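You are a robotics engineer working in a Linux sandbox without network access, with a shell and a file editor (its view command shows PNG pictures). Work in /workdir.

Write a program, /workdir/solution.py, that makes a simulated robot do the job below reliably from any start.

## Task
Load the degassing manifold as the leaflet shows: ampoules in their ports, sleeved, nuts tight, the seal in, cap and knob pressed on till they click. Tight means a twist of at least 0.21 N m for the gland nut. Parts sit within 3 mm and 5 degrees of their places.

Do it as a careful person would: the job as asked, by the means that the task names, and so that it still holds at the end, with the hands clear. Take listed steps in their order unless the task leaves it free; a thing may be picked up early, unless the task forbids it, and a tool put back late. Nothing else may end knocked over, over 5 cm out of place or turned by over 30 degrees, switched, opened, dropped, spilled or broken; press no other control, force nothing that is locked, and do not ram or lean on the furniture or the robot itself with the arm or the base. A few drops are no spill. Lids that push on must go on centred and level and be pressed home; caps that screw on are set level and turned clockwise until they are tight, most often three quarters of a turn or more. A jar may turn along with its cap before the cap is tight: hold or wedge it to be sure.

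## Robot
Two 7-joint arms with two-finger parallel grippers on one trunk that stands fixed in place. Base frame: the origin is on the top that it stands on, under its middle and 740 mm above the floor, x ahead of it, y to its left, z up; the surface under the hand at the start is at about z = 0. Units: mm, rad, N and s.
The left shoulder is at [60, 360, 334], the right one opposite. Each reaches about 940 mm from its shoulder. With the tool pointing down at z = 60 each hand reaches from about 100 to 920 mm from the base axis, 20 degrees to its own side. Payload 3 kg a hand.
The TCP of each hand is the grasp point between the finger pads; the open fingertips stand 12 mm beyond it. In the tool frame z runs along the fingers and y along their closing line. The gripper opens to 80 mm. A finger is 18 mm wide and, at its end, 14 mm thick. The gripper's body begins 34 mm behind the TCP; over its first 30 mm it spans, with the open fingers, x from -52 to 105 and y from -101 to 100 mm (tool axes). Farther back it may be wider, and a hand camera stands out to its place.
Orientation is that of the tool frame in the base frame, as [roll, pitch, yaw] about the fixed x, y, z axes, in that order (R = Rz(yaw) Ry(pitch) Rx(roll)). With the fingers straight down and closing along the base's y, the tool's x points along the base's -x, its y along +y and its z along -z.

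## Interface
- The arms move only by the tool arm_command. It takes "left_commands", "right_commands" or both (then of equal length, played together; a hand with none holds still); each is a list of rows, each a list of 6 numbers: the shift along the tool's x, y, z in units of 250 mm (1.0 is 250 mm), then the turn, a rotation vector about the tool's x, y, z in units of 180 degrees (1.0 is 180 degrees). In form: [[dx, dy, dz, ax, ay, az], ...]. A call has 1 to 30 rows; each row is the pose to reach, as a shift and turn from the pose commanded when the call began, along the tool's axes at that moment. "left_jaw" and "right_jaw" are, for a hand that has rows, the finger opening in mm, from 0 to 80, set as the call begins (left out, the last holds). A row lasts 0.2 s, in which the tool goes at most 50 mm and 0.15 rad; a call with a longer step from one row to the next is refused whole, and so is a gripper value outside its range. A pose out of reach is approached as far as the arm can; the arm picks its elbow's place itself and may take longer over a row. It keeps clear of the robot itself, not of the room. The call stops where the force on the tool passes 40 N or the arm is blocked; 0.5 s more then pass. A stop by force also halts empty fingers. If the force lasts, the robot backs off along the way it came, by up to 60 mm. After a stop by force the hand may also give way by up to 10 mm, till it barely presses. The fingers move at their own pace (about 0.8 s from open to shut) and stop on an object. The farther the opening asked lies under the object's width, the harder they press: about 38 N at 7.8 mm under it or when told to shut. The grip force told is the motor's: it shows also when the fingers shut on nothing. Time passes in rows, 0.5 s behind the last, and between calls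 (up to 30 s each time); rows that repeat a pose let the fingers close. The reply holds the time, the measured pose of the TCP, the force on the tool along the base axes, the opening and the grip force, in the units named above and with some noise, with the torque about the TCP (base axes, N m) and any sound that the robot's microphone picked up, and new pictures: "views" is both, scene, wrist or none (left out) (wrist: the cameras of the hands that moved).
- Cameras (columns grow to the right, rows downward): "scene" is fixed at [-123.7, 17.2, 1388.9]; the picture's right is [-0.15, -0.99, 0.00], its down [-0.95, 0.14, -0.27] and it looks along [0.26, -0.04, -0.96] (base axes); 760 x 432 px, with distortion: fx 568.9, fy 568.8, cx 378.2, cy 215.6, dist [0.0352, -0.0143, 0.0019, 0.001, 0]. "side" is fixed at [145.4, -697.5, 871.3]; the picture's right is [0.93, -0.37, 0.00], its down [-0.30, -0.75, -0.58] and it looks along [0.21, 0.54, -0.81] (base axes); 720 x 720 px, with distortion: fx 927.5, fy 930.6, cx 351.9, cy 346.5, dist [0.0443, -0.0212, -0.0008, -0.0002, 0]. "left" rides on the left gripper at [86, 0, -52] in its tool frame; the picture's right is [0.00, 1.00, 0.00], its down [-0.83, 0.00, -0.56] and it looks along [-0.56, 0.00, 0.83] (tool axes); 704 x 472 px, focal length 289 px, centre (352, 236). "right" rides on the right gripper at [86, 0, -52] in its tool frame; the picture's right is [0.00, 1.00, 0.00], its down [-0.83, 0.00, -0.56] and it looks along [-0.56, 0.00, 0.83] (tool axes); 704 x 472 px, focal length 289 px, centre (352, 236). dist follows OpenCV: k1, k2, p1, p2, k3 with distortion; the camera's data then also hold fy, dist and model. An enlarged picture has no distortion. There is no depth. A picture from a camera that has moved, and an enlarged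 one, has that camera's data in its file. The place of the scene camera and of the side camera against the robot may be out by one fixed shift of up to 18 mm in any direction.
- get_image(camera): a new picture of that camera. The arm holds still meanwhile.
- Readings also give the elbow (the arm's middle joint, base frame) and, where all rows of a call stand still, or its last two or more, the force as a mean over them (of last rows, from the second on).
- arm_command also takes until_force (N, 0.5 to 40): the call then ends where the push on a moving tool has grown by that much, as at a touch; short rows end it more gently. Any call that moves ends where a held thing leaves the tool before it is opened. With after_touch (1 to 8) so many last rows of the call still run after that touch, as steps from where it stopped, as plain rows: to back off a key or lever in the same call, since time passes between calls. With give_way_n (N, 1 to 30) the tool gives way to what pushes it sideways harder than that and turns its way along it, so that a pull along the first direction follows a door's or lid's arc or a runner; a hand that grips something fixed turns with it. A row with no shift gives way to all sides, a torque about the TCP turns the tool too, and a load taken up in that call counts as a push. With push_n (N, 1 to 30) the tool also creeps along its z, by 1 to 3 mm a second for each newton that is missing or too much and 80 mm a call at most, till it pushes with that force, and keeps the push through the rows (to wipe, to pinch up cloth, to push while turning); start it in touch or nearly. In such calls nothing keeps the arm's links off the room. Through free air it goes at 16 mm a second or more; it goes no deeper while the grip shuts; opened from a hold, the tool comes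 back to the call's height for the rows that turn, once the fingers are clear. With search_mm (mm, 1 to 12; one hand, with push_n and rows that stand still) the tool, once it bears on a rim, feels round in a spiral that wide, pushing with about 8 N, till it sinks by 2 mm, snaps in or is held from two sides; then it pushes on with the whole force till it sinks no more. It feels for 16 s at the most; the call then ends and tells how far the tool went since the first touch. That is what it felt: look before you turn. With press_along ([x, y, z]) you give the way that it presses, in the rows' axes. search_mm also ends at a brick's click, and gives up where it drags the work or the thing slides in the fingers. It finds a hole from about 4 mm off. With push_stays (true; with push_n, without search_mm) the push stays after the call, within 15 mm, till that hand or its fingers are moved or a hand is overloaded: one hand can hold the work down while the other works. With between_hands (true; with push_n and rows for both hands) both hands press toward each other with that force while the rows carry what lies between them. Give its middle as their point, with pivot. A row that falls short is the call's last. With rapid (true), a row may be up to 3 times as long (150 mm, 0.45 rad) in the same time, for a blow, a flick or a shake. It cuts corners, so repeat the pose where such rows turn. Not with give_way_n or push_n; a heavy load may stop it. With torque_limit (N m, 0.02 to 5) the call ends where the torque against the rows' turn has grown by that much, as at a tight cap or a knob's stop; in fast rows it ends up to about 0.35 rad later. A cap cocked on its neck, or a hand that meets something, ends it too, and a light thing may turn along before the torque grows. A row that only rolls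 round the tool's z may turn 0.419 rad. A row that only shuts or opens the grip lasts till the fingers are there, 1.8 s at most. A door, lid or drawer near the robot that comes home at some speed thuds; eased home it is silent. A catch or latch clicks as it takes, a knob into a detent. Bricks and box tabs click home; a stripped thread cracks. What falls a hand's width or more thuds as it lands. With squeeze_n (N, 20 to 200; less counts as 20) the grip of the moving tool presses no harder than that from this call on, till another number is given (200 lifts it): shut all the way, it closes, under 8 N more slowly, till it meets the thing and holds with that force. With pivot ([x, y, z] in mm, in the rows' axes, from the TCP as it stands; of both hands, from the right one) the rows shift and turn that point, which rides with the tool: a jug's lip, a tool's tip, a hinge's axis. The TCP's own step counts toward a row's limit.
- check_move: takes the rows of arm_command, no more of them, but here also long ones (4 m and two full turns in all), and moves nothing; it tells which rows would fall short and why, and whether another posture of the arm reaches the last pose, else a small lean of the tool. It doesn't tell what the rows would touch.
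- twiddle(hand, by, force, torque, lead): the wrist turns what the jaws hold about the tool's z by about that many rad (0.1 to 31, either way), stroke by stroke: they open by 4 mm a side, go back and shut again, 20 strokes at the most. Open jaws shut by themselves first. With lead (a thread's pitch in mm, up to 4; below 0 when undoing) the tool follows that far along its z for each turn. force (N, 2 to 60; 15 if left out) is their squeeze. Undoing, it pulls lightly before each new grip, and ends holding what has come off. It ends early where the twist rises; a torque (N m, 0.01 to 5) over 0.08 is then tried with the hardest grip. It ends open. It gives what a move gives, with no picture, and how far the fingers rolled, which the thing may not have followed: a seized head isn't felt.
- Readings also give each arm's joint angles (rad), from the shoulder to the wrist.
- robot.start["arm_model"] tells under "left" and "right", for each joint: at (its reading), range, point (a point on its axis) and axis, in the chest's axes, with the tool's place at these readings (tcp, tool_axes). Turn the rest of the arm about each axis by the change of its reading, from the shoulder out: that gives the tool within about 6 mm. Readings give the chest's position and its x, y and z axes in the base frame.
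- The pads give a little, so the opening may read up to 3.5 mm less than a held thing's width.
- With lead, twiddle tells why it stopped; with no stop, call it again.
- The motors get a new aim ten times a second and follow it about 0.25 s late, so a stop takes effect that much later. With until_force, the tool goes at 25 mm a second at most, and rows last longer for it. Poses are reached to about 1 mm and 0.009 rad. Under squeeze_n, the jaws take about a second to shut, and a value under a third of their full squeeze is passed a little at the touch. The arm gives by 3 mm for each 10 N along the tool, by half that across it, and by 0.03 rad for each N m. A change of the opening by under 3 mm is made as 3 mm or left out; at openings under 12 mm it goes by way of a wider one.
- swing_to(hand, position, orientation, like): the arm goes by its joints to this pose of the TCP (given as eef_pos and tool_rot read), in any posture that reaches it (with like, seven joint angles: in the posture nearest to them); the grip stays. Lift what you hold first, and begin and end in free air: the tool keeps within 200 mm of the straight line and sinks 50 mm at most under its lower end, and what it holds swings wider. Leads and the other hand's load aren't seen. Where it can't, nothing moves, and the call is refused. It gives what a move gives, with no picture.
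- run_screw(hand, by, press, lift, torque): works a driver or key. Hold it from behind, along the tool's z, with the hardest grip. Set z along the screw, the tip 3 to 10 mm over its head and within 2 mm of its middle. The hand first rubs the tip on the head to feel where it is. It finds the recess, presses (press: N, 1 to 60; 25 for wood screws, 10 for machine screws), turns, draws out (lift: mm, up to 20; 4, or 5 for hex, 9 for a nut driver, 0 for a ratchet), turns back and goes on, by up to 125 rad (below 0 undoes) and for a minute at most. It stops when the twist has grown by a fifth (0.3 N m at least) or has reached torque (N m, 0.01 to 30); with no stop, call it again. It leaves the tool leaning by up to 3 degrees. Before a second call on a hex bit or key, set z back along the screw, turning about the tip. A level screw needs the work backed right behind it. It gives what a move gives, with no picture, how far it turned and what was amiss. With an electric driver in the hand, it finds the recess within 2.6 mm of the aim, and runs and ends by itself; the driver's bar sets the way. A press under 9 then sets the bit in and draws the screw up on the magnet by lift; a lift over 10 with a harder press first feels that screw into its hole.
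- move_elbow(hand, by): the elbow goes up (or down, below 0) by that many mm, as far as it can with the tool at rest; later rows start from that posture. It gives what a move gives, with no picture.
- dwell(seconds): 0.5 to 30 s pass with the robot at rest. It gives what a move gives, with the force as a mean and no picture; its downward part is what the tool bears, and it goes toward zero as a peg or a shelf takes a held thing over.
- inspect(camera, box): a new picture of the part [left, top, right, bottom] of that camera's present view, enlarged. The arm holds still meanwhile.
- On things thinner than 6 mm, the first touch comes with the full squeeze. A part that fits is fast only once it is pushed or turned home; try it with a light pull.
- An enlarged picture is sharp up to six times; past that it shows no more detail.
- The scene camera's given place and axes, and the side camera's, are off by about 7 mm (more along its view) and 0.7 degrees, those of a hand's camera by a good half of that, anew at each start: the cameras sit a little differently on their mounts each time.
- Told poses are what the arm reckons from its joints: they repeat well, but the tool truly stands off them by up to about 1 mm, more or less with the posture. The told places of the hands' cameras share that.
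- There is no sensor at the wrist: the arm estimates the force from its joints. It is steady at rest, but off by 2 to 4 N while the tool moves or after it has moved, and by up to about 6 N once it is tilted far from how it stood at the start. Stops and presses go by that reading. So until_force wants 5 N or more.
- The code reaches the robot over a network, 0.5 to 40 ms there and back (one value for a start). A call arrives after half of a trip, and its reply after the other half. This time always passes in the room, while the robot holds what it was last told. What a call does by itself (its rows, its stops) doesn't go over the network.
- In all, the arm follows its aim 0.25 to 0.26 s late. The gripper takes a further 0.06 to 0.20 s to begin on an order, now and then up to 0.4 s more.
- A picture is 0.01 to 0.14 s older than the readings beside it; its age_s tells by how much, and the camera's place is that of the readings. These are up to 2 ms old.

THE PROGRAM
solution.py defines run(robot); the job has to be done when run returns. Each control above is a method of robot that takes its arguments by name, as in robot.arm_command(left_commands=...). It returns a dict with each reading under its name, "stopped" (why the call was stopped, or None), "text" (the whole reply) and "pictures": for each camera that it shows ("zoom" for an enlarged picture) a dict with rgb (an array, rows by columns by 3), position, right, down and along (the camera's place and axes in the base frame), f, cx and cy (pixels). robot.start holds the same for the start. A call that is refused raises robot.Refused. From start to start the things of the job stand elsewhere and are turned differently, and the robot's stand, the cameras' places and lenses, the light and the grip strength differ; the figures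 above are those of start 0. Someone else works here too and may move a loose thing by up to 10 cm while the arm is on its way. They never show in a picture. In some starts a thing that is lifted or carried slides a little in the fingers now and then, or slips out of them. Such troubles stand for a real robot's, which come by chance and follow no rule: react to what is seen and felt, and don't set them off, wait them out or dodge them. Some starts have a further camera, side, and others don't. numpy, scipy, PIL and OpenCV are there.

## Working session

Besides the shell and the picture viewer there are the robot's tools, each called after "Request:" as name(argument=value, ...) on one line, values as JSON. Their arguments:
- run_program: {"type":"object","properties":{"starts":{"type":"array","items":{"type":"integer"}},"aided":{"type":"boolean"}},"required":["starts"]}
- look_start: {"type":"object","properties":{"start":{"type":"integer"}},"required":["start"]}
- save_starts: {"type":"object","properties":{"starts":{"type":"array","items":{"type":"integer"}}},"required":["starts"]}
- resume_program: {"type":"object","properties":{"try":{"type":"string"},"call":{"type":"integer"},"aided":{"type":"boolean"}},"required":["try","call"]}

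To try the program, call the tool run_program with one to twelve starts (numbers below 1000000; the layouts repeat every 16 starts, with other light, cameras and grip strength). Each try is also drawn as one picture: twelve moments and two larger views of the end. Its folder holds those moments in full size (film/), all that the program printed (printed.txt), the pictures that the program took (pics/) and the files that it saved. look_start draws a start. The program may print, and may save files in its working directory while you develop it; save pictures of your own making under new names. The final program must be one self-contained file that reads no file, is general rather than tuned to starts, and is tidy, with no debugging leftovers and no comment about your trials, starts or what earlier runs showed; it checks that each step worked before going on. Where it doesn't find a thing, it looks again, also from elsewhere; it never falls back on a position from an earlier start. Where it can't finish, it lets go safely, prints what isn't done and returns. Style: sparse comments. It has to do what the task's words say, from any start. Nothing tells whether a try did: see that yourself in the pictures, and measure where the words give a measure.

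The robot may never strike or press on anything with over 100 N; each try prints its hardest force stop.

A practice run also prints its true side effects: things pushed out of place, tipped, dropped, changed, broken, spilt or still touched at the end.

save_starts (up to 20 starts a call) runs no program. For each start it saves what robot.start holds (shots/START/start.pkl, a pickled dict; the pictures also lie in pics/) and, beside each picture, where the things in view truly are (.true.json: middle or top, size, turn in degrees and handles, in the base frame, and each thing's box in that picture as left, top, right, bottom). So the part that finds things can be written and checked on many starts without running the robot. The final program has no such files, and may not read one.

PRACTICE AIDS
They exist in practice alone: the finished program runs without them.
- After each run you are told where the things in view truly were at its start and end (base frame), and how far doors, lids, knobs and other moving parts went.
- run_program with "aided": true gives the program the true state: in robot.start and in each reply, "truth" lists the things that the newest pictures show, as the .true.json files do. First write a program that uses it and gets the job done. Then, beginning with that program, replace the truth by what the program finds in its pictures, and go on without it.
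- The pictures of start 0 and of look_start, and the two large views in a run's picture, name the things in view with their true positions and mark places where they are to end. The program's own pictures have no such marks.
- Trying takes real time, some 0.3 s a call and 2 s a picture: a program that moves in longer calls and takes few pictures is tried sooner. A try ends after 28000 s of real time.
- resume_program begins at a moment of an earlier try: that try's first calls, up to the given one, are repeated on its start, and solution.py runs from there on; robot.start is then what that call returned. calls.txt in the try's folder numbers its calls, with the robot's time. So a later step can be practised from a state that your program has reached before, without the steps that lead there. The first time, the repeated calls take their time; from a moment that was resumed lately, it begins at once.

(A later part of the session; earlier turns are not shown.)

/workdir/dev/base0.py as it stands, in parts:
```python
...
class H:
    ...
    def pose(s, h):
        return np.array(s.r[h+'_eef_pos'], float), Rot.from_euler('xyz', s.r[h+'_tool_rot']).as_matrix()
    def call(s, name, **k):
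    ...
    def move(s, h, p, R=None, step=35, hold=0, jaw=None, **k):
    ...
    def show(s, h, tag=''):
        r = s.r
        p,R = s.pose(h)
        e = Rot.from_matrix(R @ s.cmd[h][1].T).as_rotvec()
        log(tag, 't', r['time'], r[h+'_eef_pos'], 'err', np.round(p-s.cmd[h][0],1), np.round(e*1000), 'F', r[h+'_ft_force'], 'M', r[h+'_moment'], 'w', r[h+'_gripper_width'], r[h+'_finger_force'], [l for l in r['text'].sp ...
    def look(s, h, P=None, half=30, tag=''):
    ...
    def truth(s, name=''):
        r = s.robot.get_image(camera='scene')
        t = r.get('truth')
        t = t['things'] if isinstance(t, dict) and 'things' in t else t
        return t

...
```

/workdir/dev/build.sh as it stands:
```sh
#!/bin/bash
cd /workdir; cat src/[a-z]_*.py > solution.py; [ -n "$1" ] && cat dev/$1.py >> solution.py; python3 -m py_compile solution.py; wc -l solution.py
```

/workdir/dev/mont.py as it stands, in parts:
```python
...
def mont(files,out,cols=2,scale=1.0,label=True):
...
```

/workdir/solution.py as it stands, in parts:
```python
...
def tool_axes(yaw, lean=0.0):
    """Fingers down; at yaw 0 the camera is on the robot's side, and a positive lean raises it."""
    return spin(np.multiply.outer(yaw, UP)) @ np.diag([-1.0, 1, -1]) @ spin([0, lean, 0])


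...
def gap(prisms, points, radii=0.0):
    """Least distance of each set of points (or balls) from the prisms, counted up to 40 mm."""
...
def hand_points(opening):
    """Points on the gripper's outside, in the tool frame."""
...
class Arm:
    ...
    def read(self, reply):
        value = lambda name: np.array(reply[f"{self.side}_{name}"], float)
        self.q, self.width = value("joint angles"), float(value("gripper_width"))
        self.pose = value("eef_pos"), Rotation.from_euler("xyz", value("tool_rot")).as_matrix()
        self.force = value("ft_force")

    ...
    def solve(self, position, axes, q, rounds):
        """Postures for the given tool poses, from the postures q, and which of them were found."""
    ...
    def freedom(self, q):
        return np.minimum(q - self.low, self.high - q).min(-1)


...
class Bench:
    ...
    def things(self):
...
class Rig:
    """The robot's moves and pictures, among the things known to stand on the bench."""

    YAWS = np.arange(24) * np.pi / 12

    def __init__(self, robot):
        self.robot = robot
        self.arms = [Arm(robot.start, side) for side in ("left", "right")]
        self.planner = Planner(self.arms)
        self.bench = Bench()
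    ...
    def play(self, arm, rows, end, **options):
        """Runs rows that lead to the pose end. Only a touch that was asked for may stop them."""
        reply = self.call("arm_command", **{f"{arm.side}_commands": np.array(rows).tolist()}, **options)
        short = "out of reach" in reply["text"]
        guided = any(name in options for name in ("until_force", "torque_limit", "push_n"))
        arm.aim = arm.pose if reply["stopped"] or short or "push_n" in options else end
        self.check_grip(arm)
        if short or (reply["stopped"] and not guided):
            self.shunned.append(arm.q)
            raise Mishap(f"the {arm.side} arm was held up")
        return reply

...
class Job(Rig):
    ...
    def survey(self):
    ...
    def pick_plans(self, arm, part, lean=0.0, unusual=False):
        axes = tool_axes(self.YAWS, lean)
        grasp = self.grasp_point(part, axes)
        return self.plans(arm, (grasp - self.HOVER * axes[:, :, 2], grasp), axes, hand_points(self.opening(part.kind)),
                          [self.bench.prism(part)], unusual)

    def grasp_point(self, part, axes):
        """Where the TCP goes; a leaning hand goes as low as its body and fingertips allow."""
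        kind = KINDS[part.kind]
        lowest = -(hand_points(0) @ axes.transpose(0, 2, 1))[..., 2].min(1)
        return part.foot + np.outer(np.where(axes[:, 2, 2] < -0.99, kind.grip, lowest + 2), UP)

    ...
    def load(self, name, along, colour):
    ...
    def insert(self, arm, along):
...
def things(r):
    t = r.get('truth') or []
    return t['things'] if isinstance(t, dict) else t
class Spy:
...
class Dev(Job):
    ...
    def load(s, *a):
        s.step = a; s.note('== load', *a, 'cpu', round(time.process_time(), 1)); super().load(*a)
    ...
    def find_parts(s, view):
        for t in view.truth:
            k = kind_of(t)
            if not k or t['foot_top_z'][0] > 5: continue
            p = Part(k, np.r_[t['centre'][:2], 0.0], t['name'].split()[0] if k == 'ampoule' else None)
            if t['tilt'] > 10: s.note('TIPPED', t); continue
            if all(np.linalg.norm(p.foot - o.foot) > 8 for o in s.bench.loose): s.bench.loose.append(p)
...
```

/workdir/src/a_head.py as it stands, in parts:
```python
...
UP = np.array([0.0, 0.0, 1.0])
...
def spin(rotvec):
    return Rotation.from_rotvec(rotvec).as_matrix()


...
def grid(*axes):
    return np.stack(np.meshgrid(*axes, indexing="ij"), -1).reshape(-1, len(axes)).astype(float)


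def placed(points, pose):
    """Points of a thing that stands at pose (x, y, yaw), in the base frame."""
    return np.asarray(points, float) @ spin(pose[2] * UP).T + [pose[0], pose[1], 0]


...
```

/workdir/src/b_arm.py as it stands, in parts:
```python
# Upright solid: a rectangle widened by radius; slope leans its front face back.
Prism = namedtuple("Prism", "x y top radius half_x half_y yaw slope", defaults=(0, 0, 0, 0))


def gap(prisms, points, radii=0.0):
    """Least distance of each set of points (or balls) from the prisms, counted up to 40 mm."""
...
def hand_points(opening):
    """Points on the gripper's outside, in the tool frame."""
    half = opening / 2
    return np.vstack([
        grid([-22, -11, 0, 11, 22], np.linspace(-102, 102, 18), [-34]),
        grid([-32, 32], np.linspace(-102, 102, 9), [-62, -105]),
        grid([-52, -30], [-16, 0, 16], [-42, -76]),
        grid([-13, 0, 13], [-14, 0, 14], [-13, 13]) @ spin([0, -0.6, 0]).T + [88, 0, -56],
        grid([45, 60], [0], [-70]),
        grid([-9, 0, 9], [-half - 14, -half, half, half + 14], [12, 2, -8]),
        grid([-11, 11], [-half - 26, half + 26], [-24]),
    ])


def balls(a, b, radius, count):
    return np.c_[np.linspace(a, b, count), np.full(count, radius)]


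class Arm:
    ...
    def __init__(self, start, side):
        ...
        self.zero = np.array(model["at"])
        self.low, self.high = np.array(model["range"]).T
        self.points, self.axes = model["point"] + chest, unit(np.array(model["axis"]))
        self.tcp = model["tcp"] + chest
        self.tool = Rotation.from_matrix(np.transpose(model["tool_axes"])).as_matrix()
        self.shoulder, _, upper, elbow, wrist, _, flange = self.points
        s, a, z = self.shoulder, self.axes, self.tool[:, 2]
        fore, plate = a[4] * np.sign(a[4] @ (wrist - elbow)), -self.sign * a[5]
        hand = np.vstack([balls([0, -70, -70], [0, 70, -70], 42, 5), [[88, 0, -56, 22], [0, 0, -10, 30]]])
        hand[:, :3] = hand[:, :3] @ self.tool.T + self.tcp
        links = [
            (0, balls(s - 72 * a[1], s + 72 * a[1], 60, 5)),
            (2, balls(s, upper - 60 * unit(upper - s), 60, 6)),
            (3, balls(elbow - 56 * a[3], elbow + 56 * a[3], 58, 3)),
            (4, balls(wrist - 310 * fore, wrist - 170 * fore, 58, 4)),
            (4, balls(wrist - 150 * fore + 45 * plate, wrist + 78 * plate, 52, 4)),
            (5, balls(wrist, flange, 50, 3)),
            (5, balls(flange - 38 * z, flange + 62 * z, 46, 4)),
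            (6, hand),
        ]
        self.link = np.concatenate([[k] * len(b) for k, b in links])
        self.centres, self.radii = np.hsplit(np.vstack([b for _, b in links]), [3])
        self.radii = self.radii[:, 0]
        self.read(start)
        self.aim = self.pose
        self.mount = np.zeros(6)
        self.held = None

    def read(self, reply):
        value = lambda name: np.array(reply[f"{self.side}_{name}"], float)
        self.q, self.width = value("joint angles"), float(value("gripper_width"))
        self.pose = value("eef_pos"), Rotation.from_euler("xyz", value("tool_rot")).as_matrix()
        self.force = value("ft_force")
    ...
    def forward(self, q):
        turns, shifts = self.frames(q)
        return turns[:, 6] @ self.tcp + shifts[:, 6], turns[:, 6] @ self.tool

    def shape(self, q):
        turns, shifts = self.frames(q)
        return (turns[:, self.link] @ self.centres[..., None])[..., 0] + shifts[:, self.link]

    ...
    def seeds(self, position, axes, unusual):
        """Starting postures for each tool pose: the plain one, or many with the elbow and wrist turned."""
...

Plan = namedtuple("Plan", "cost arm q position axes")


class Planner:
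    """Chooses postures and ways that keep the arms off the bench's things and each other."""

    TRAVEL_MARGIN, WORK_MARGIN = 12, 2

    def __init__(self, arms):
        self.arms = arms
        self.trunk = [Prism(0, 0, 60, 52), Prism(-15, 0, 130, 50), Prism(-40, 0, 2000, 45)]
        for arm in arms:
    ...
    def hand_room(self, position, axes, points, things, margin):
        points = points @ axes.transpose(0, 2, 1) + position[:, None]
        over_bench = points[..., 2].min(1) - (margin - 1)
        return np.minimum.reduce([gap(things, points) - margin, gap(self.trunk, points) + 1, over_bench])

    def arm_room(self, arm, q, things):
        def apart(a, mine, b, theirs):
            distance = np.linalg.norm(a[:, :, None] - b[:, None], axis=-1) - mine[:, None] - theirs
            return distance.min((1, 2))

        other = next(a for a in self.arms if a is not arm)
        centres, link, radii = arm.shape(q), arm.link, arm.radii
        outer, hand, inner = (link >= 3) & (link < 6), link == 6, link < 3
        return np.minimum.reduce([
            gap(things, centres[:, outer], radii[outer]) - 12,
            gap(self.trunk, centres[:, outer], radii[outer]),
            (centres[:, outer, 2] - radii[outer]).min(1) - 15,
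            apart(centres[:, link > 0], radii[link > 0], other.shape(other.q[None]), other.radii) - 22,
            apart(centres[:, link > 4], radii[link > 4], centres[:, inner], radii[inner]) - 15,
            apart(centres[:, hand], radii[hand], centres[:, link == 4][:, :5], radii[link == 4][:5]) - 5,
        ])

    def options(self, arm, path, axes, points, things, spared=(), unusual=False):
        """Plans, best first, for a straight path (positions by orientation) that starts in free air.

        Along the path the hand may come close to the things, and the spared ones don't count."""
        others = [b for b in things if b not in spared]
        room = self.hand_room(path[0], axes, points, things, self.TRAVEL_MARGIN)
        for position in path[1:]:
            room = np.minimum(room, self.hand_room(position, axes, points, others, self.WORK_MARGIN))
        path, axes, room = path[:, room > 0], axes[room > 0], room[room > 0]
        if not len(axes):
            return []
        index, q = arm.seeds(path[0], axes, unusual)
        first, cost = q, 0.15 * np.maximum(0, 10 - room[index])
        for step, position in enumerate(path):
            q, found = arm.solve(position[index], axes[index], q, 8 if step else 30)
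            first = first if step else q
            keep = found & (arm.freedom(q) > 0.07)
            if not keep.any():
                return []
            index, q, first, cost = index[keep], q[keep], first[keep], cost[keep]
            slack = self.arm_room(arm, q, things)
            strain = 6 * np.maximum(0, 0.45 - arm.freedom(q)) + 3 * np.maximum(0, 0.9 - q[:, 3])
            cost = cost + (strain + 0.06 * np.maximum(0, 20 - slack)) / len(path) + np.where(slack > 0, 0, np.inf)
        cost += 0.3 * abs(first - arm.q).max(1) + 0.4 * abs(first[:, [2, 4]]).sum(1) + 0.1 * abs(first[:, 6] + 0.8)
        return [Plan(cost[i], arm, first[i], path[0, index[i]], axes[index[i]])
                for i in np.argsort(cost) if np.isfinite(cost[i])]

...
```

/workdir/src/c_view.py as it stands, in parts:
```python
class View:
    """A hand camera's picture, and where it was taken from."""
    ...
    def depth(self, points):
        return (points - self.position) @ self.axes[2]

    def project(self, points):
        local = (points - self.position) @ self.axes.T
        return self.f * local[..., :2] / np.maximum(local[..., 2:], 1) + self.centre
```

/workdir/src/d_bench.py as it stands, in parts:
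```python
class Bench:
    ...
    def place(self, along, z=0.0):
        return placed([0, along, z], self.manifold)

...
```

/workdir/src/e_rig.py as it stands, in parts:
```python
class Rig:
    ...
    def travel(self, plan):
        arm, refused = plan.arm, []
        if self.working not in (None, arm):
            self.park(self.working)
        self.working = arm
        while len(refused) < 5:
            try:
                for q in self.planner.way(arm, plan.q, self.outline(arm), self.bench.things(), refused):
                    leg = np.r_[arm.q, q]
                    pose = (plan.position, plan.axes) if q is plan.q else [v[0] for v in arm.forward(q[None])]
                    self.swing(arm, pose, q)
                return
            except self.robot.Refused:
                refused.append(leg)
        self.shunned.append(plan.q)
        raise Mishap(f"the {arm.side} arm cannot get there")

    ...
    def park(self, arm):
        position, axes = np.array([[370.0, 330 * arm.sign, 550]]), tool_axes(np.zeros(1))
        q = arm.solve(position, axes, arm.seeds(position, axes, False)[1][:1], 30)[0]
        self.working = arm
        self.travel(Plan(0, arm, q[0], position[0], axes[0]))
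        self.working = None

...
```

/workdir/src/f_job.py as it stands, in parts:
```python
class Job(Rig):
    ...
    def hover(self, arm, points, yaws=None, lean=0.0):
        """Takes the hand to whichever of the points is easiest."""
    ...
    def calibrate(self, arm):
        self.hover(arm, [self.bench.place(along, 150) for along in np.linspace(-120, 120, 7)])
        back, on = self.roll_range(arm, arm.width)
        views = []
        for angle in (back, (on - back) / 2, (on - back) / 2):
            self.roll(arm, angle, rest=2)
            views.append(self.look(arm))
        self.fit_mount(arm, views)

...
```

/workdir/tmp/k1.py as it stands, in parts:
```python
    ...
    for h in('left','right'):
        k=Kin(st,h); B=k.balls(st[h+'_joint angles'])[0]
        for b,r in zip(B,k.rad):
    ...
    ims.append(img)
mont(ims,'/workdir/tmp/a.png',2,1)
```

```bash
cd /workdir; cat > dev/mock.py <<'E'
import sys,os,pickle,copy,time,numpy as np,runpy
sys.path.insert(0,'/workdir/tmp'); from truth import truth
from scipy.spatial.transform import Rotation as Rot
os.makedirs('/tmp/mock',exist_ok=True)
class Refused(Exception): pass
class Mock:
    Refused=Refused
    def __init__(s,n,G):
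        s.G=G; s.start=pickle.load(open(f'/workdir/shots/{n}/start.pkl','rb')); s.T=copy.deepcopy(truth(n)); s.start['truth']=s.T
        s.arms={h:G['Arm'](s.start,h) for h in('left','right')}; s.t=0; s.held={}; s.turn=0
    def reply(s,stopped=None,text=''):
        r=dict(stopped=stopped,text=text,time=round(s.t,1))
        for h,a in s.arms.items():
            r[h+'_eef_pos']=a.pose[0].tolist(); r[h+'_tool_rot']=Rot.from_matrix(a.pose[1]).as_euler('xyz').tolist(); r[h+'_joint angles']=a.q.tolist()
            r[h+'_gripper_width']=a.width; r[h+'_ft_force']=[0,0,0]; r[h+'_moment']=[0,0,0]
            if h in s.held:
                t,off=s.held[h]; c=a.pose[0]+a.pose[1]@off; t['centre']=c.tolist(); t['foot_top_z']=[c[2]-t['size'][2]/2,c[2]+t['size'][2]/2]
        return r
    def swing_to(s,hand,position,orientation,like):
        a=s.arms[hand]; s.t+=1+1.3*abs(a.q-like).max(); a.q=np.array(like); a.pose=np.array(position),Rot.from_euler('xyz',orientation).as_matrix(); return s.reply()
    def arm_command(s,**k):
        h='left' if 'left_commands' in k else 'right'; a=s.arms[h]; rows=np.array(k[h+'_commands']); assert len(rows)<=30
        d=np.diff(np.vstack([np.zeros(6),rows]),axis=0); assert np.linalg.norm(d[:,:3],axis=1).max()*250<=50.01,'step'
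        assert np.linalg.norm(d[:,3:],axis=1).max()*np.pi<=(0.419 if not abs(d[:,:5]).any() else 0.15),'turn'
        if h+'_jaw' in k:
            a.width=k[h+'_jaw']; s.held.pop(h,None)
            if a.width==0:
                for t in s.T:
                    if t['size'][0]<40 and np.linalg.norm(np.array(t['centre'][:2])-a.pose[0][:2])<9 and abs(t['centre'][2]-a.pose[0][2])<19 and (h not in s.held or t['size'][0]>a.width):
                        s.held[h]=t,(np.array(t['centre'])-a.pose[0])@a.pose[1]; a.width=t['size'][0]
        p,R=a.pose; s.t+=0.5+0.2*len(rows)
        for r in rows:
            pose=p+R@r[:3]*250,R@Rot.from_rotvec(r[3:]*np.pi).as_matrix()
            q,ok=a.solve(pose[0][None],pose[1][None],a.q[None],8)
            if not ok[0] or a.freedom(q[0])<0: return s.reply(None,'out of reach')
            a.q=q[0]; a.pose=pose
        if 'torque_limit' in k: return s.reply('torque')
        return s.reply()
    def get_image(s,camera): return dict(pictures={camera:dict(s.start['pictures'][camera],rgb=np.zeros((2,2,3)))},truth=copy.deepcopy(s.T),text='',stopped=None)
    def inspect(s,camera,box): r=s.get_image(camera); r['pictures']={'zoom':r['pictures'][camera]}; return r
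for n in map(int,sys.argv[1:]):
    os.makedirs(f'/tmp/mock/{n}',exist_ok=True); os.chdir(f'/tmp/mock/{n}')
    G=runpy.run_path('/workdir/solution.py'); m=Mock(n,G); t=time.time(); G['run'](m)
    o=open('out.txt').read(); print(n,'DONE' in o,'sim',round(m.t),'cpu',round(time.time()-t),'swings',o.count('swing'),'mishaps',o.count('MISHAP'),'strokes',o.count('stroke'),flush=True)
E
export OMP_NUM_THREADS=1; (python3 dev/mock.py 4 0 1 2 3 5 6 7 > /tmp/m1.txt 2>&1 &  python3 dev/mock.py 8 9 10 11 12 13 14 15 > /tmp/m2.txt 2>&1; wait); cat /tmp/m1.txt /tmp/m2.txt; tail -12 /tmp/mock/4/out.txt
```

```text
FAILED Mishap('the ampoule would not go in')
4 True sim 49 cpu 7 swings 8 mishaps 6 strokes 0
FAILED Mishap('the ampoule would not go in')
0 True sim 49 cpu 5 swings 8 mishaps 6 strokes 0
FAILED Mishap('the ampoule would not go in')
1 True sim 49 cpu 6 swings 8 mishaps 6 strokes 0
FAILED Mishap('the ampoule would not go in')
2 True sim 49 cpu 3 swings 8 mishaps 6 strokes 0
FAILED Mishap('the ampoule would not go in')
3 True sim 49 cpu 6 swings 8 mishaps 6 strokes 0
FAILED Mishap('the ampoule would not go in')
5 True sim 49 cpu 6 swings 8 mishaps 6 strokes 0
FAILED Mishap('the ampoule would not go in')
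6 True sim 49 cpu 6 swings 8 mishaps 6 strokes 0
FAILED Mishap('the ampoule would not go in')
7 True sim 51 cpu 6 swings 8 mishaps 6 strokes 0
FAILED Mishap('the ampoule would not go in')
8 True sim 50 cpu 4 swings 8 mishaps 6 strokes 0
FAILED Mishap('the ampoule would not go in')
9 True sim 49 cpu 7 swings 9 mishaps 6 strokes 0
FAILED Mishap('there is no place to look from')
10 True sim 22 cpu 0 swings 5 mishaps 0 strokes 0
FAILED Mishap('the ampoule would not go in')
11 True sim 49 cpu 4 swings 8 mishaps 6 strokes 0
FAILED Mishap('the ampoule would not go in')
12 True sim 49 cpu 4 swings 8 mishaps 6 strokes 0
FAILED Mishap('the ampoule would not go in')
13 True sim 49 cpu 5 swings 8 mishaps 6 strokes 0
FAILED Mishap('the ampoule would not go in')
14 True sim 51 cpu 7 swings 8 mishaps 6 strokes 0
FAILED Mishap('the ampoule would not go in')
15 True sim 48 cpu 6 swings 8 mishaps 6 strokes 0
    try: job.do(); job.note('DONE')
         ~~~~~~^^
  File "/workdir/solution.py", line 541, in do
    self.load(*step)
    ~~~~~~~~~^^^^^^^
  File "/workdir/solution.py", line 801, in load
    s.step = a; s.note('== load', *a, 'cpu', round(time.process_time(), 1)); super().load(*a)
                                                                             ~~~~~~~~~~~~^^^^
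  File "/workdir/solution.py", line 619, in load
    raise Mishap(f"the {name} would not go in")
<run_path>.Mishap: the ampoule would not go in
```

```bash
cd /workdir; head -22 /tmp/mock/4/out.txt; head -12 /tmp/mock/10/out.txt; wc -l src/*
```

```text
3 3.8   swing left [330. 200. 420.] [ 0.46 -0.53 -0.03  2.33  0.15  1.71  0.43] off 0.0
6 6.2   swing left [370. 330. 550.] [ 0.1  -0.72 -0.    2.16 -0.    1.7   0.1 ] off 0.0
7 7.8   swing right [ 330. -200.  420.] [ 0.46 -0.53 -0.03  2.33  0.15  1.71  0.43] off 0.0
10 11.0   swing right [336. 120. 150.] [ 1.05  0.29 -0.    2.21 -0.    0.65 -0.52] off 0.0
18 20.4   swing right [ 316. -100.  340.] [ 0.68 -0.4  -0.    2.43  0.22  1.39  0.61] off 0.0
22 23.1   swing right [ 370. -330.  550.] [ 0.1  -0.72 -0.    2.16 -0.    1.7   0.1 ] off 0.0
23 25.6   swing left [336.  40. 150.] [ 0.86 -0.02 -0.    2.66 -0.    0.51 -0.71] off 0.0
31 38.4   swing left [396. 170. 340.] [ 0.43 -0.3   0.01  2.34  0.15  1.43  0.39] off 0.0
34 39.3 == load ampoule 93 green cpu 0.9
34 39.3 MISHAP ampoule 93 the ampoule is out of reach
37 40.9 MISHAP ampoule 93 the ampoule is out of reach
40 42.5 MISHAP ampoule 93 the ampoule is out of reach
43 44.1 MISHAP ampoule 93 the ampoule is out of reach
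46 45.7 MISHAP ampoule 93 the ampoule is out of reach
49 47.3 MISHAP ampoule 93 the ampoule is out of reach
52 48.9 FAILED Traceback (most recent call last):
  File "/workdir/solution.py", line 836, in run
    try: job.do(); job.note('DONE')
         ~~~~~~^^
  File "/workdir/solution.py", line 541, in do
    self.load(*step)
    ~~~~~~~~~^^^^^^^
3 4.4   swing left [330. 200. 420.] [ 0.46 -0.53 -0.03  2.33  0.15  1.71  0.43] off 0.0
6 6.8   swing left [370. 330. 550.] [ 0.1  -0.72  0.    2.16  0.    1.7   0.1 ] off 0.0
7 8.5   swing right [ 330. -200.  420.] [ 0.46 -0.53 -0.03  2.33  0.15  1.71  0.43] off 0.0
10 11.7   swing right [236. 200. 150.] [ 1.27  0.37  0.    2.08 -0.    0.69 -0.57] off 0.0
18 20.9   swing right [256.  30. 340.] [ 0.96 -0.23  0.03  2.28  0.31  1.3   0.87] off 0.0
21 21.8 FAILED Traceback (most recent call last):
  File "/workdir/solution.py", line 836, in run
    try: job.do(); job.note('DONE')
         ~~~~~~^^
  File "/workdir/solution.py", line 536, in do
    self.survey()
    ~~~~~~~~~~~^^
   72 src/a_head.py
  255 src/b_arm.py
   24 src/c_view.py
   34 src/d_bench.py
  146 src/e_rig.py
  236 src/f_job.py
  767 total
```

```bash
cd /workdir; cat > tmp/dbg.py <<'E'
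import sys,re
src=open('/workdir/dev/mock.py').read().split('for n in map')[0]; exec(src)
os.chdir('/tmp/mock'); G=runpy.run_path('/workdir/solution.py'); globals().update({k:v for k,v in G.items() if not k.startswith('__')})
m=Mock(int(sys.argv[1]),G); job=Dev(Spy(m))
E
cat tmp/dbg.py > tmp/d1.py; cat >> tmp/d1.py <<'E'
job.survey(); part=job.bench.loose[0]; print(part); arm=job.arms[0]
axes=tool_axes(job.YAWS); g=job.grasp_point(part,axes); print(g[0])
pts=hand_points(28)@axes.transpose(0,2,1)+g[:,None]
for b in job.bench.things(): 
    d=gap([b],pts)
    if d.min()<5: print(b,d)
print(job.pick_plans(arm,part)[:1])
E
python3 tmp/d1.py 4
```

```text
Part(kind='ampoule', foot=array([456., -21.,   0.]), colour='green')
[456. -21.  50.]
[]
```

```bash
cd /workdir; cat tmp/dbg.py > tmp/d1.py; cat >> tmp/d1.py <<'E'
job.survey(); part=job.bench.loose[0]; arm=job.arms[0]; P=job.planner
axes=tool_axes(job.YAWS[:4]); g=job.grasp_point(part,axes); th=job.bench.things()
print(P.hand_room(g,axes,hand_points(28),th,2),P.hand_room(g+55*UP,axes,hand_points(28),th,12))
i,q=arm.seeds(g,axes,False); q,ok=arm.solve(g[i],axes[i],q,30); print(np.c_[q,ok,P.arm_room(arm,q,th)])
c=arm.shape(q); outer=(arm.link>=3)&(arm.link<6)
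for b in th:
    d=gap([b],c[:,outer],arm.radii[outer])
    if d.min()<15: print(b,d)
print(np.c_[arm.link,c[0],arm.radii][-16:])
E
python3 tmp/d1.py 4
```

```text
[6.   4.71 6.   6.  ] [18.08 17.77 18.08 18.08]
[[  0.77   0.5   -0.     2.2   -0.     0.43   0.77   1.   -34.  ]
 [  1.06   0.53  -0.27   2.19   0.3    0.46   0.55   1.   -34.  ]
 [  0.47   0.53   0.27   2.19  -0.3    0.46   0.98   1.   -34.  ]
 [  0.77   0.5   -0.     2.2   -0.     0.43   1.03   1.   -34.  ]
 [  1.06   0.53  -0.27   2.19   0.3    0.46   0.82   1.   -34.  ]
 [  0.47   0.53   0.27   2.19  -0.3    0.46   1.24   1.   -34.  ]
 [  0.77   0.5   -0.     2.2   -0.     0.43   1.29   1.   -34.  ]
 [  1.06   0.53  -0.27   2.19   0.3    0.46   1.08   1.   -34.  ]
 [  0.47   0.53   0.27   2.19  -0.3    0.46   1.5    1.   -34.  ]
 [  0.77   0.5   -0.     2.2   -0.     0.43   1.55   1.   -34.  ]
 [  1.06   0.53  -0.27   2.19   0.3    0.46   1.34   1.   -34.  ]
 [  0.47   0.53   0.27   2.19  -0.3    0.46   1.76   1.   -34.  ]]
Prism(x=np.float64(456.0), y=np.float64(-21.0), top=np.float64(64.0), radius=6, half_x=0, half_y=0, yaw=0, slope=0) [-22. -22. -22. -22. -22. -22. -22. -22. -22. -22. -22. -22.]
Prism(x=np.float64(456.0), y=np.float64(-63.0), top=np.float64(64.0), radius=6, half_x=0, half_y=0, yaw=0, slope=0) [-2.77 -2.77 -2.77 -2.77 -2.77 -2.77 -2.78 -2.78 -2.78 -2.78 -2.78 -2.78]
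Prism(x=np.float64(456.0), y=np.float64(21.0), top=np.float64(64.0), radius=6, half_x=0, half_y=0, yaw=0, slope=0) [-2.7  -2.7  -2.7  -2.69 -2.69 -2.69 -2.69 -2.69 -2.69 -2.69 -2.69 -2.69]
[[  4.   331.01   6.22 302.34  52.  ]
 [  4.   338.55 -16.29 256.98  52.  ]
 [  5.   392.62  39.92 256.98  50.  ]
 [  5.   424.29   9.44 203.49  50.  ]
 [  5.   455.96 -21.04 150.    50.  ]
 [  5.   455.96 -21.04 188.    46.  ]
 [  5.   455.96 -21.04 154.67  46.  ]
 [  5.   455.96 -21.04 121.33  46.  ]
 [  5.   455.96 -21.04  88.    46.  ]
 [  6.   456.   -91.   120.    42.  ]
 [  6.   456.   -56.   120.    42.  ]
 [  6.   456.   -21.   120.    42.  ]
 [  6.   456.    14.   120.    42.  ]
 [  6.   456.    49.   120.    42.  ]
 [  6.   368.   -21.   106.    22.  ]
 [  6.   456.   -21.    60.    30.  ]]
```

```bash
cd /workdir; python3 - <<'E'
s=open('src/b_arm.py').read()
s=s.replace('''            (5, balls(wrist, flange, 50, 3)),
            (5, balls(flange - 38 * z, flange + 62 * z, 46, 4)),
''','''            (5, balls(wrist, flange - 107 * z, 50, 3)),
            (5, balls(flange - 145 * z, flange - 30 * z, 46, 4)),
''')
open('src/b_arm.py','w').write(s)
E
dev/build.sh aided; cat tmp/dbg.py > tmp/d1.py; cat >> tmp/d1.py <<'E'
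import json,cv2
sys.path.insert(0,'/workdir/dev'); from mont import mont
ims=[]
for f,q,w in (('006_right',[0.426, -0.532, 0.012, 2.602, 0.01, 1.07, 0.435],80),('007_zoom',[0.426, -0.532, 0.012, 2.602, 0.01, 1.07, 0.435],80),('009_zoom',[0.45, -0.534, -0.007, 2.604, -0.007, 1.066, -1.124],80)):
    f='/workdir/runs/011_start8/pics/'+f; j=json.load(open(f+'.json')); im=cv2.imread(f+'.png'); j['rgb']=im; v=View(j,job.arms[1]); a=job.arms[0]
    q=np.array([q]); C=a.shape(q)[0]; p,R=a.forward(q)
    for c,r,l in zip(C,a.radii,a.link):
        if l<6: u=v.project(c); cv2.circle(im,(int(u[0]),int(u[1])),int(r*v.f/v.depth(c)),(255,0,255),1)
    for u in v.project(hand_points(w)@R[0].T+p[0]): cv2.circle(im,(int(u[0]),int(u[1])),2,(0,160,0),-1)
    ims.append(im)
mont(ims,'/workdir/tmp/a.png',2,1)
E
python3 tmp/d1.py 8
```

```text
839 solution.py
```

View /workdir/tmp/a.png

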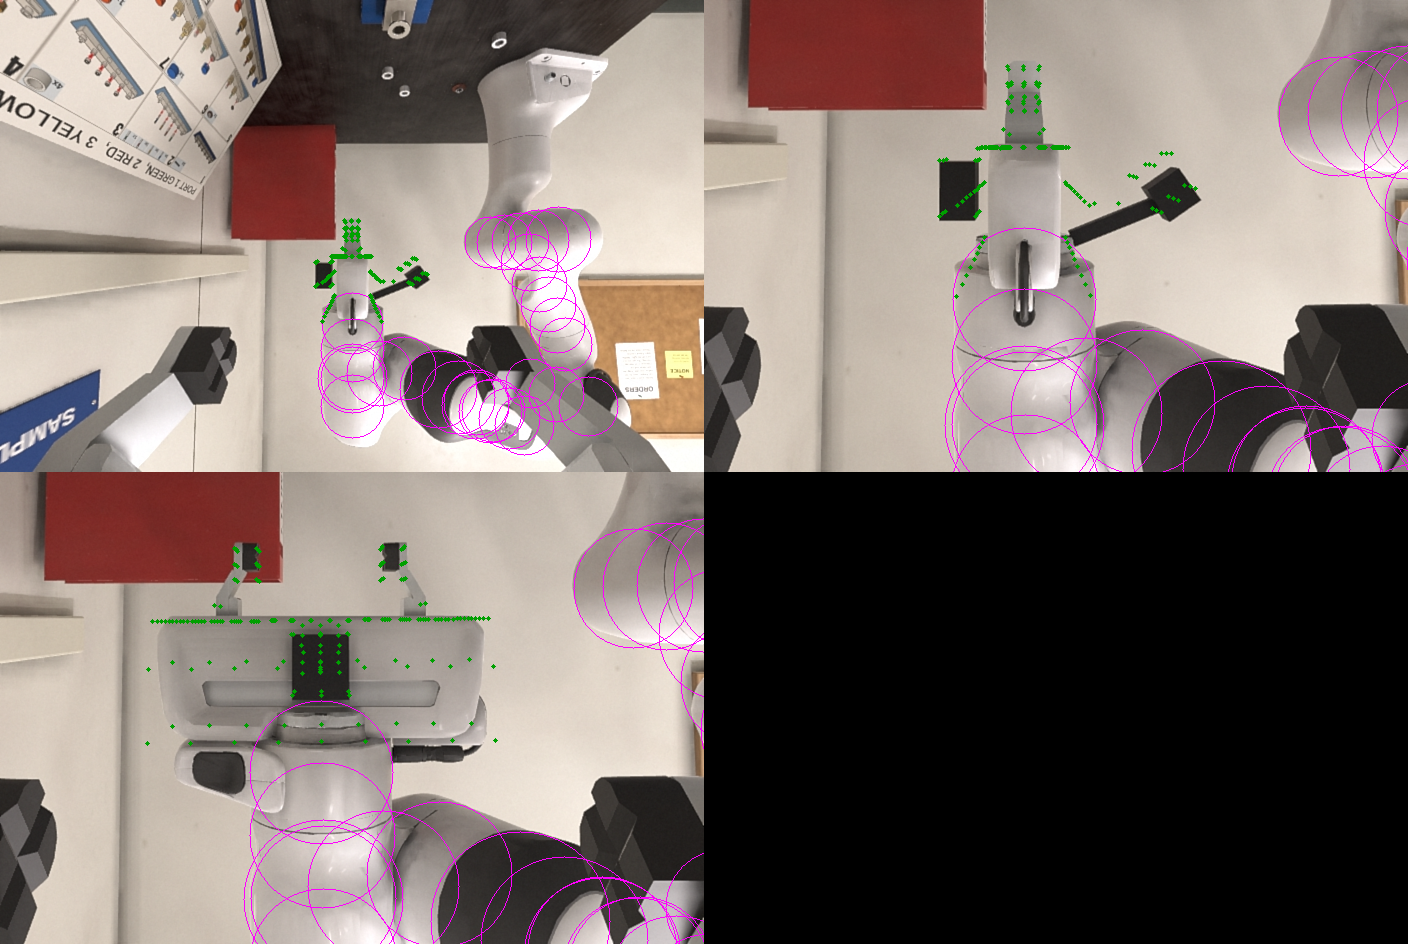

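```bash
cd /workdir; python3 - <<'E'
s=open('src/b_arm.py').read()
s=s.replace('grid([-22, -11, 0, 11, 22], np.linspace(-102, 102, 18), [-34])','grid([-20, -7, 7, 20], np.linspace(-102, 102, 18), [-34])')
s=s.replace('grid([-32, 32], np.linspace(-102, 102, 9), [-62, -105])','grid([-26, 26], np.linspace(-102, 102, 9), [-62, -105])')
s=s.replace('grid([-13, 0, 13], [-14, 0, 14], [-13, 13]) @ spin([0, -0.6, 0]).T + [88, 0, -56]','grid([-11, 0, 11], [-13, 0, 13], [-11, 11]) @ spin([0, -0.6, 0]).T + [93, 0, -65]')
s=s.replace('grid([45, 60], [0], [-70]),','[[45, 0, -82], [65, 0, -74]],').replace('[88, 0, -56, 22]','[93, 0, -65, 20]')
open('src/b_arm.py','w').write(s)
s=open('src/f_job.py').read()
s=s.replace("self.hover(arm, [self.bench.place(along, 150) for along in np.linspace(-120, 120, 7)])","""for reach in (60, 120, 180):
            try:
                self.hover(arm, placed(grid([0, 30], np.linspace(-reach, reach, 5), [150]), self.bench.manifold), self.YAWS[::3])
                break
            except Mishap:
                continue""")
open('src/f_job.py','w').write(s)
s=open('dev/mock.py').read()
s=s.replace("'DONE' in o","'FAILED' not in o")
open('dev/mock.py','w').write(s)
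E
dev/build.sh aided; cat > dev/mockall.sh <<'E'
export OMP_NUM_THREADS=1; cd /workdir; (python3 dev/mock.py 0 1 2 3 4 5 6 7 > /tmp/m1.txt 2>&1 &  python3 dev/mock.py 8 9 10 11 12 13 14 15 > /tmp/m2.txt 2>&1; wait); cat /tmp/m1.txt /tmp/m2.txt
E
bash dev/mockall.sh
```

```text
844 solution.py
0 True sim 640 cpu 14 swings 68 mishaps 0 strokes 36
FAILED Mishap('the left arm was held up')
1 False sim 57 cpu 2 swings 9 mishaps 1 strokes 0
FAILED Mishap('the left arm was held up')
2 False sim 57 cpu 2 swings 9 mishaps 1 strokes 0
3 True sim 631 cpu 15 swings 61 mishaps 0 strokes 36
4 True sim 662 cpu 17 swings 67 mishaps 0 strokes 36
FAILED Mishap('the seal would not go in')
5 False sim 761 cpu 28 swings 76 mishaps 7 strokes 36
FAILED Mishap('the nut would not go in')
6 False sim 646 cpu 17 swings 66 mishaps 6 strokes 27
FAILED Mishap('the nut would not go in')
7 False sim 511 cpu 19 swings 54 mishaps 7 strokes 23
FAILED Mishap('the seal would not go in')
8 False sim 572 cpu 15 swings 51 mishaps 6 strokes 36
FAILED Mishap('the sleeve would not go in')
9 False sim 199 cpu 13 swings 37 mishaps 7 strokes 0
FAILED Mishap('the sleeve would not go in')
10 False sim 206 cpu 11 swings 37 mishaps 7 strokes 0
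11 True sim 618 cpu 14 swings 64 mishaps 0 strokes 37
FAILED Mishap('the sleeve would not go in')
12 False sim 224 cpu 10 swings 31 mishaps 10 strokes 0
13 True sim 623 cpu 15 swings 63 mishaps 0 strokes 36
FAILED Mishap('the nut would not go in')
14 False sim 466 cpu 16 swings 47 mishaps 7 strokes 23
FAILED Mishap('the cap would not go in')
15 False sim 736 cpu 17 swings 76 mishaps 6 strokes 34
```

```bash
cd /workdir; for n in 1 5 6 7 8 9 12 15; do echo "--- $n"; grep -v stroke /tmp/mock/$n/out.txt | grep -B4 -m2 MISHAP | cut -c1-170; done
```

```text
--- 1
44 48.8 in hand [ 0. -0. 50.] change [ 0. -0.  0.] tilt 0 w 12.0
46 53.6 seated ampoule 93 [-0.   0.  34.9] [0. 0. 0.] None False
50 56.1 verify [('green banded ampoule', [286.0, 243.0, 66.9], 0, [np.float64(34.900000000000006), np.float64(98.9)])]
50 56.1 == load ampoule 31 red cpu 15.6
50 56.1 MISHAP ampoule 31 neither arm reaches its place
--- 5
153 167.8   swing right [298.  33. 195.] [ 1.3  -0.09 -0.28  2.64 -0.45  0.41  1.02] off 0.0
154 169.5   swing right [440. -80.  61.] [ 1.24  0.4  -0.55  2.6  -0.17 -0.03  0.91] off 0.0
159 176.0   swing right [402. 193. 197.] [ 1.08  0.42 -0.05  1.87 -0.17  0.79  0.99] off 0.0
160 177.4   swing right [238. 261.  72.] [ 1.    0.69  0.31  1.82 -0.32  0.68  1.23] off 0.0
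167 183.2 MISHAP sleeve -31 there is no free spot on the bench
--
480 583.8   swing left [325. -51. 114.] [ 0.6   0.24  0.37  2.44 -0.18  0.48 -0.7 ] off 0.0
481 585.5   swing left [200.  80.  62.] [ 0.64  0.09  0.38  2.96 -0.31  0.1  -0.77] off 0.0
486 591.5   swing left [204.  65.  63.] [ 0.83  0.14  0.27  2.74 -0.19  0.56 -0.42] off 0.0
487 593.0   swing left [208.  50.  62.] [ 1.18  0.3  -0.01  2.48 -0.1   0.96 -0.07] off 0.0
494 598.8 MISHAP seal 155 there is no free spot on the bench
--- 6
390 465.2   swing right [480. 160.  67.] [ 0.89  0.72 -0.    1.72  0.    0.69 -0.68] off 0.0
395 470.6   swing right [480. 160.  77.] [ 0.89  0.7  -0.    1.73  0.    0.71 -0.68] off 0.0
403 478.4   swing right [220.  80.  67.] [ 1.22  0.31 -0.    2.49  0.    0.34 -0.87] off 0.0
408 483.8   swing right [220.  80.  77.] [ 1.22  0.28 -0.    2.5   0.    0.36 -0.87] off 0.0
416 490.1 MISHAP nut -93 the nut could not be taken
420 492.9   swing right [220.  80.  77.] [ 1.22  0.28 -0.    2.5   0.    0.36 -0.87] off 0.0
429 500.2   swing right [220.  80.  77.] [ 1.22  0.28 -0.    2.5   0.    0.36 -0.87] off 0.0
438 507.5   swing right [220.  80.  77.] [ 1.22  0.28 -0.    2.5   0.    0.36 -0.87] off 0.0
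447 514.8   swing right [220.  80.  77.] [ 1.22  0.28 -0.    2.5   0.    0.36 -0.87] off 0.0
455 521.1 MISHAP nut -93 the nut could not be taken
--- 7
296 341.0   swing right [ 430. -121.  192.] [ 0.68  0.19 -0.01  2.18 -0.23  1.31 -0.33] off 0.0
297 342.6   swing right [460.  -0.  62.] [ 0.93  0.64 -0.09  1.88 -0.37  1.13 -0.48] off 0.0
302 348.8   swing right [420.  60.  77.] [ 0.86  0.45  0.    2.2   0.    0.49 -0.71] off 0.0
310 356.2   swing right [180.  60.  67.] [ 1.29  0.26  0.    2.6   0.    0.29 -0.8 ] off 0.0
314 360.6 MISHAP nut 31 the nut could not be taken
--
404 487.3 arm_command torque []
409 498.8 arm_command torque []
413 501.5 verify [('gland nut', [336.0, -231.0, 59.8999999999999], 0, [np.float64(48.3999999999999), np.float64(71.39999999999989)])]
413 501.5 == load nut -93 None cpu 109.2
413 501.5 MISHAP nut -93 neither arm reaches its place
--- 8
448 548.7 arm_command torque []
453 559.6 arm_command torque []
457 562.3 verify [('gland nut', [336.0, -93.0, 60.40000000000005], 0, [np.float64(48.90000000000005), np.float64(71.90000000000005)])]
457 562.3 == load seal 155 None cpu 13.2
457 562.3 MISHAP seal 155 the seal is out of reach
460 563.9 MISHAP seal 155 the seal is out of reach
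--- 9
19 21.5   swing right [346.  80. 340.] [0.85 0.05 0.05 1.96 0.28 1.36 0.81] off 0.0
29 30.3   swing right [ 370. -330.  550.] [ 0.1  -0.72 -0.    2.16 -0.    1.7   0.1 ] off 0.0
30 34.4   swing left [346. 420. 340.] [-0.18 -0.58  0.01  2.57 -0.05  1.5  -0.16] off 0.0
33 35.3 == load ampoule 93 green cpu 15.6
33 35.3 MISHAP ampoule 93 neither arm reaches its place
--
159 173.8   swing left [471. 558.  71.] [-0.45  0.28 -0.    2.53 -0.    0.33 -0.71] off 0.0
167 181.2   swing left [473. 383. 199.] [-0.07 -0.18  0.02  2.66  0.    0.66 -0.65] off 0.0
168 183.4   swing left [339.  28. 231.] [ 0.87  0.    0.    2.3   0.    1.2  -0.7 ] off 0.0
169 185.3   swing left [ 480. -140.   62.] [ 0.87  0.7  -0.    1.79 -0.    0.65 -0.7 ] off 0.0
173 189.7 MISHAP sleeve 93 the sleeve could not be taken
--- 12
18 21.2   swing right [396. 100. 340.] [0.81 0.2  0.04 1.77 0.26 1.41 0.78] off 0.0
28 30.2   swing right [ 370. -330.  550.] [ 0.1  -0.72  0.    2.16 -0.    1.7   0.1 ] off 0.0
29 34.5   swing left [356. 370. 340.] [-0.03 -0.57  0.    2.55 -0.01  1.5  -0.03] off 0.0
32 35.4 == load ampoule 93 green cpu 53.1
32 35.4 MISHAP ampoule 93 neither arm reaches its place
35 37.0 MISHAP ampoule 93 neither arm reaches its place
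--- 15
471 561.0   swing right [ 440. -120.   64.] [0.56 0.29 0.   2.55 0.   0.3  0.04] off 0.0
476 566.5   swing right [ 440. -120.   74.] [0.56 0.26 0.   2.56 0.   0.33 0.04] off 0.0
484 573.7   swing right [330. -20. 199.] [ 0.9  -0.12  0.    2.6   0.    0.66  0.11] off 0.0
485 575.3   swing right [220.  80.  64.] [1.22 0.32 0.   2.49 0.   0.33 0.17] off 0.0
489 579.7 MISHAP cap 155 the cap could not be taken
493 582.4   swing right [220.  80.  74.] [1.22 0.29 0.   2.5  0.   0.35 0.17] off 0.0
502 589.7   swing right [220.  80.  74.] [1.22 0.29 0.   2.5  0.   0.35 0.17] off 0.0
511 597.0   swing right [220.  80.  74.] [1.22 0.29 0.   2.5  0.   0.35 0.17] off 0.0
520 604.3   swing right [220.  80.  74.] [1.22 0.29 0.   2.5  0.   0.35 0.17] off 0.0
528 610.6 MISHAP cap 155 the cap could not be taken
```

```bash
cd /workdir; python3 - <<'E'
s=open('src/b_arm.py').read()
s=s.replace('''        self.held = None

    def read''','''        self.held = None
        position, axes = np.array([[370.0, 330 * self.sign, 550]]), tool_axes(np.zeros(1))
        q = self.solve(position, axes, self.seeds(position, axes, False)[1][:1], 30)[0]
        self.parking = Plan(0, self, q[0], position[0], axes[0])

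    def read''')
s=s.replace('''Plan = namedtuple("Plan", "cost arm q position axes")


class Planner''','''class Planner''')
s=s.replace('''defaults=(0, 0, 0, 0))
''','''defaults=(0, 0, 0, 0))
# How an arm stands at the start of a straight move.
Plan = namedtuple("Plan", "cost arm q position axes")
''')
s=s.replace('def arm_room(self, arm, q, things):','def arm_room(self, arm, q, things, other_parked=False):')
s=s.replace('''        centres, link, radii = arm.shape(q), arm.link, arm.radii
''','''        beside = other.shape((other.parking.q if other_parked else other.q)[None])
        centres, link, radii = arm.shape(q), arm.link, arm.radii
''').replace('other.shape(other.q[None]), other.radii','beside, other.radii')
s=s.replace('slack = self.arm_room(arm, q, things)','slack = self.arm_room(arm, q, things, other_parked=True)')
open('src/b_arm.py','w').write(s)
s=open('src/e_rig.py').read()
s=s.replace('''        position, axes = np.array([[370.0, 330 * arm.sign, 550]]), tool_axes(np.zeros(1))
        q = arm.solve(position, axes, arm.seeds(position, axes, False)[1][:1], 30)[0]
        self.working = arm
        self.travel(Plan(0, arm, q[0], position[0], axes[0]))
''','''        self.working = arm
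        self.travel(arm.parking)
''')
open('src/e_rig.py','w').write(s)
E
dev/build.sh aided; bash dev/mockall.sh
```

```text
845 solution.py
0 True sim 632 cpu 15 swings 68 mishaps 0 strokes 35
1 True sim 673 cpu 15 swings 75 mishaps 0 strokes 35
FAILED Mishap('the sleeve would not go in')
2 False sim 170 cpu 6 swings 28 mishaps 6 strokes 0
3 True sim 612 cpu 15 swings 58 mishaps 0 strokes 36
4 True sim 638 cpu 15 swings 64 mishaps 0 strokes 36
5 True sim 606 cpu 13 swings 58 mishaps 0 strokes 36
6 True sim 587 cpu 12 swings 55 mishaps 0 strokes 36
7 True sim 657 cpu 15 swings 72 mishaps 0 strokes 35
FAILED Mishap('the seal would not go in')
8 False sim 530 cpu 12 swings 40 mishaps 6 strokes 36
9 True sim 715 cpu 18 swings 88 mishaps 0 strokes 36
FAILED Mishap('the sleeve would not go in')
10 False sim 260 cpu 10 swings 48 mishaps 6 strokes 0
11 True sim 575 cpu 11 swings 50 mishaps 0 strokes 37
FAILED Mishap('the sleeve would not go in')
12 False sim 227 cpu 7 swings 34 mishaps 6 strokes 0
13 True sim 562 cpu 11 swings 50 mishaps 0 strokes 36
14 True sim 650 cpu 15 swings 72 mishaps 0 strokes 35
15 True sim 613 cpu 14 swings 61 mishaps 0 strokes 36
```

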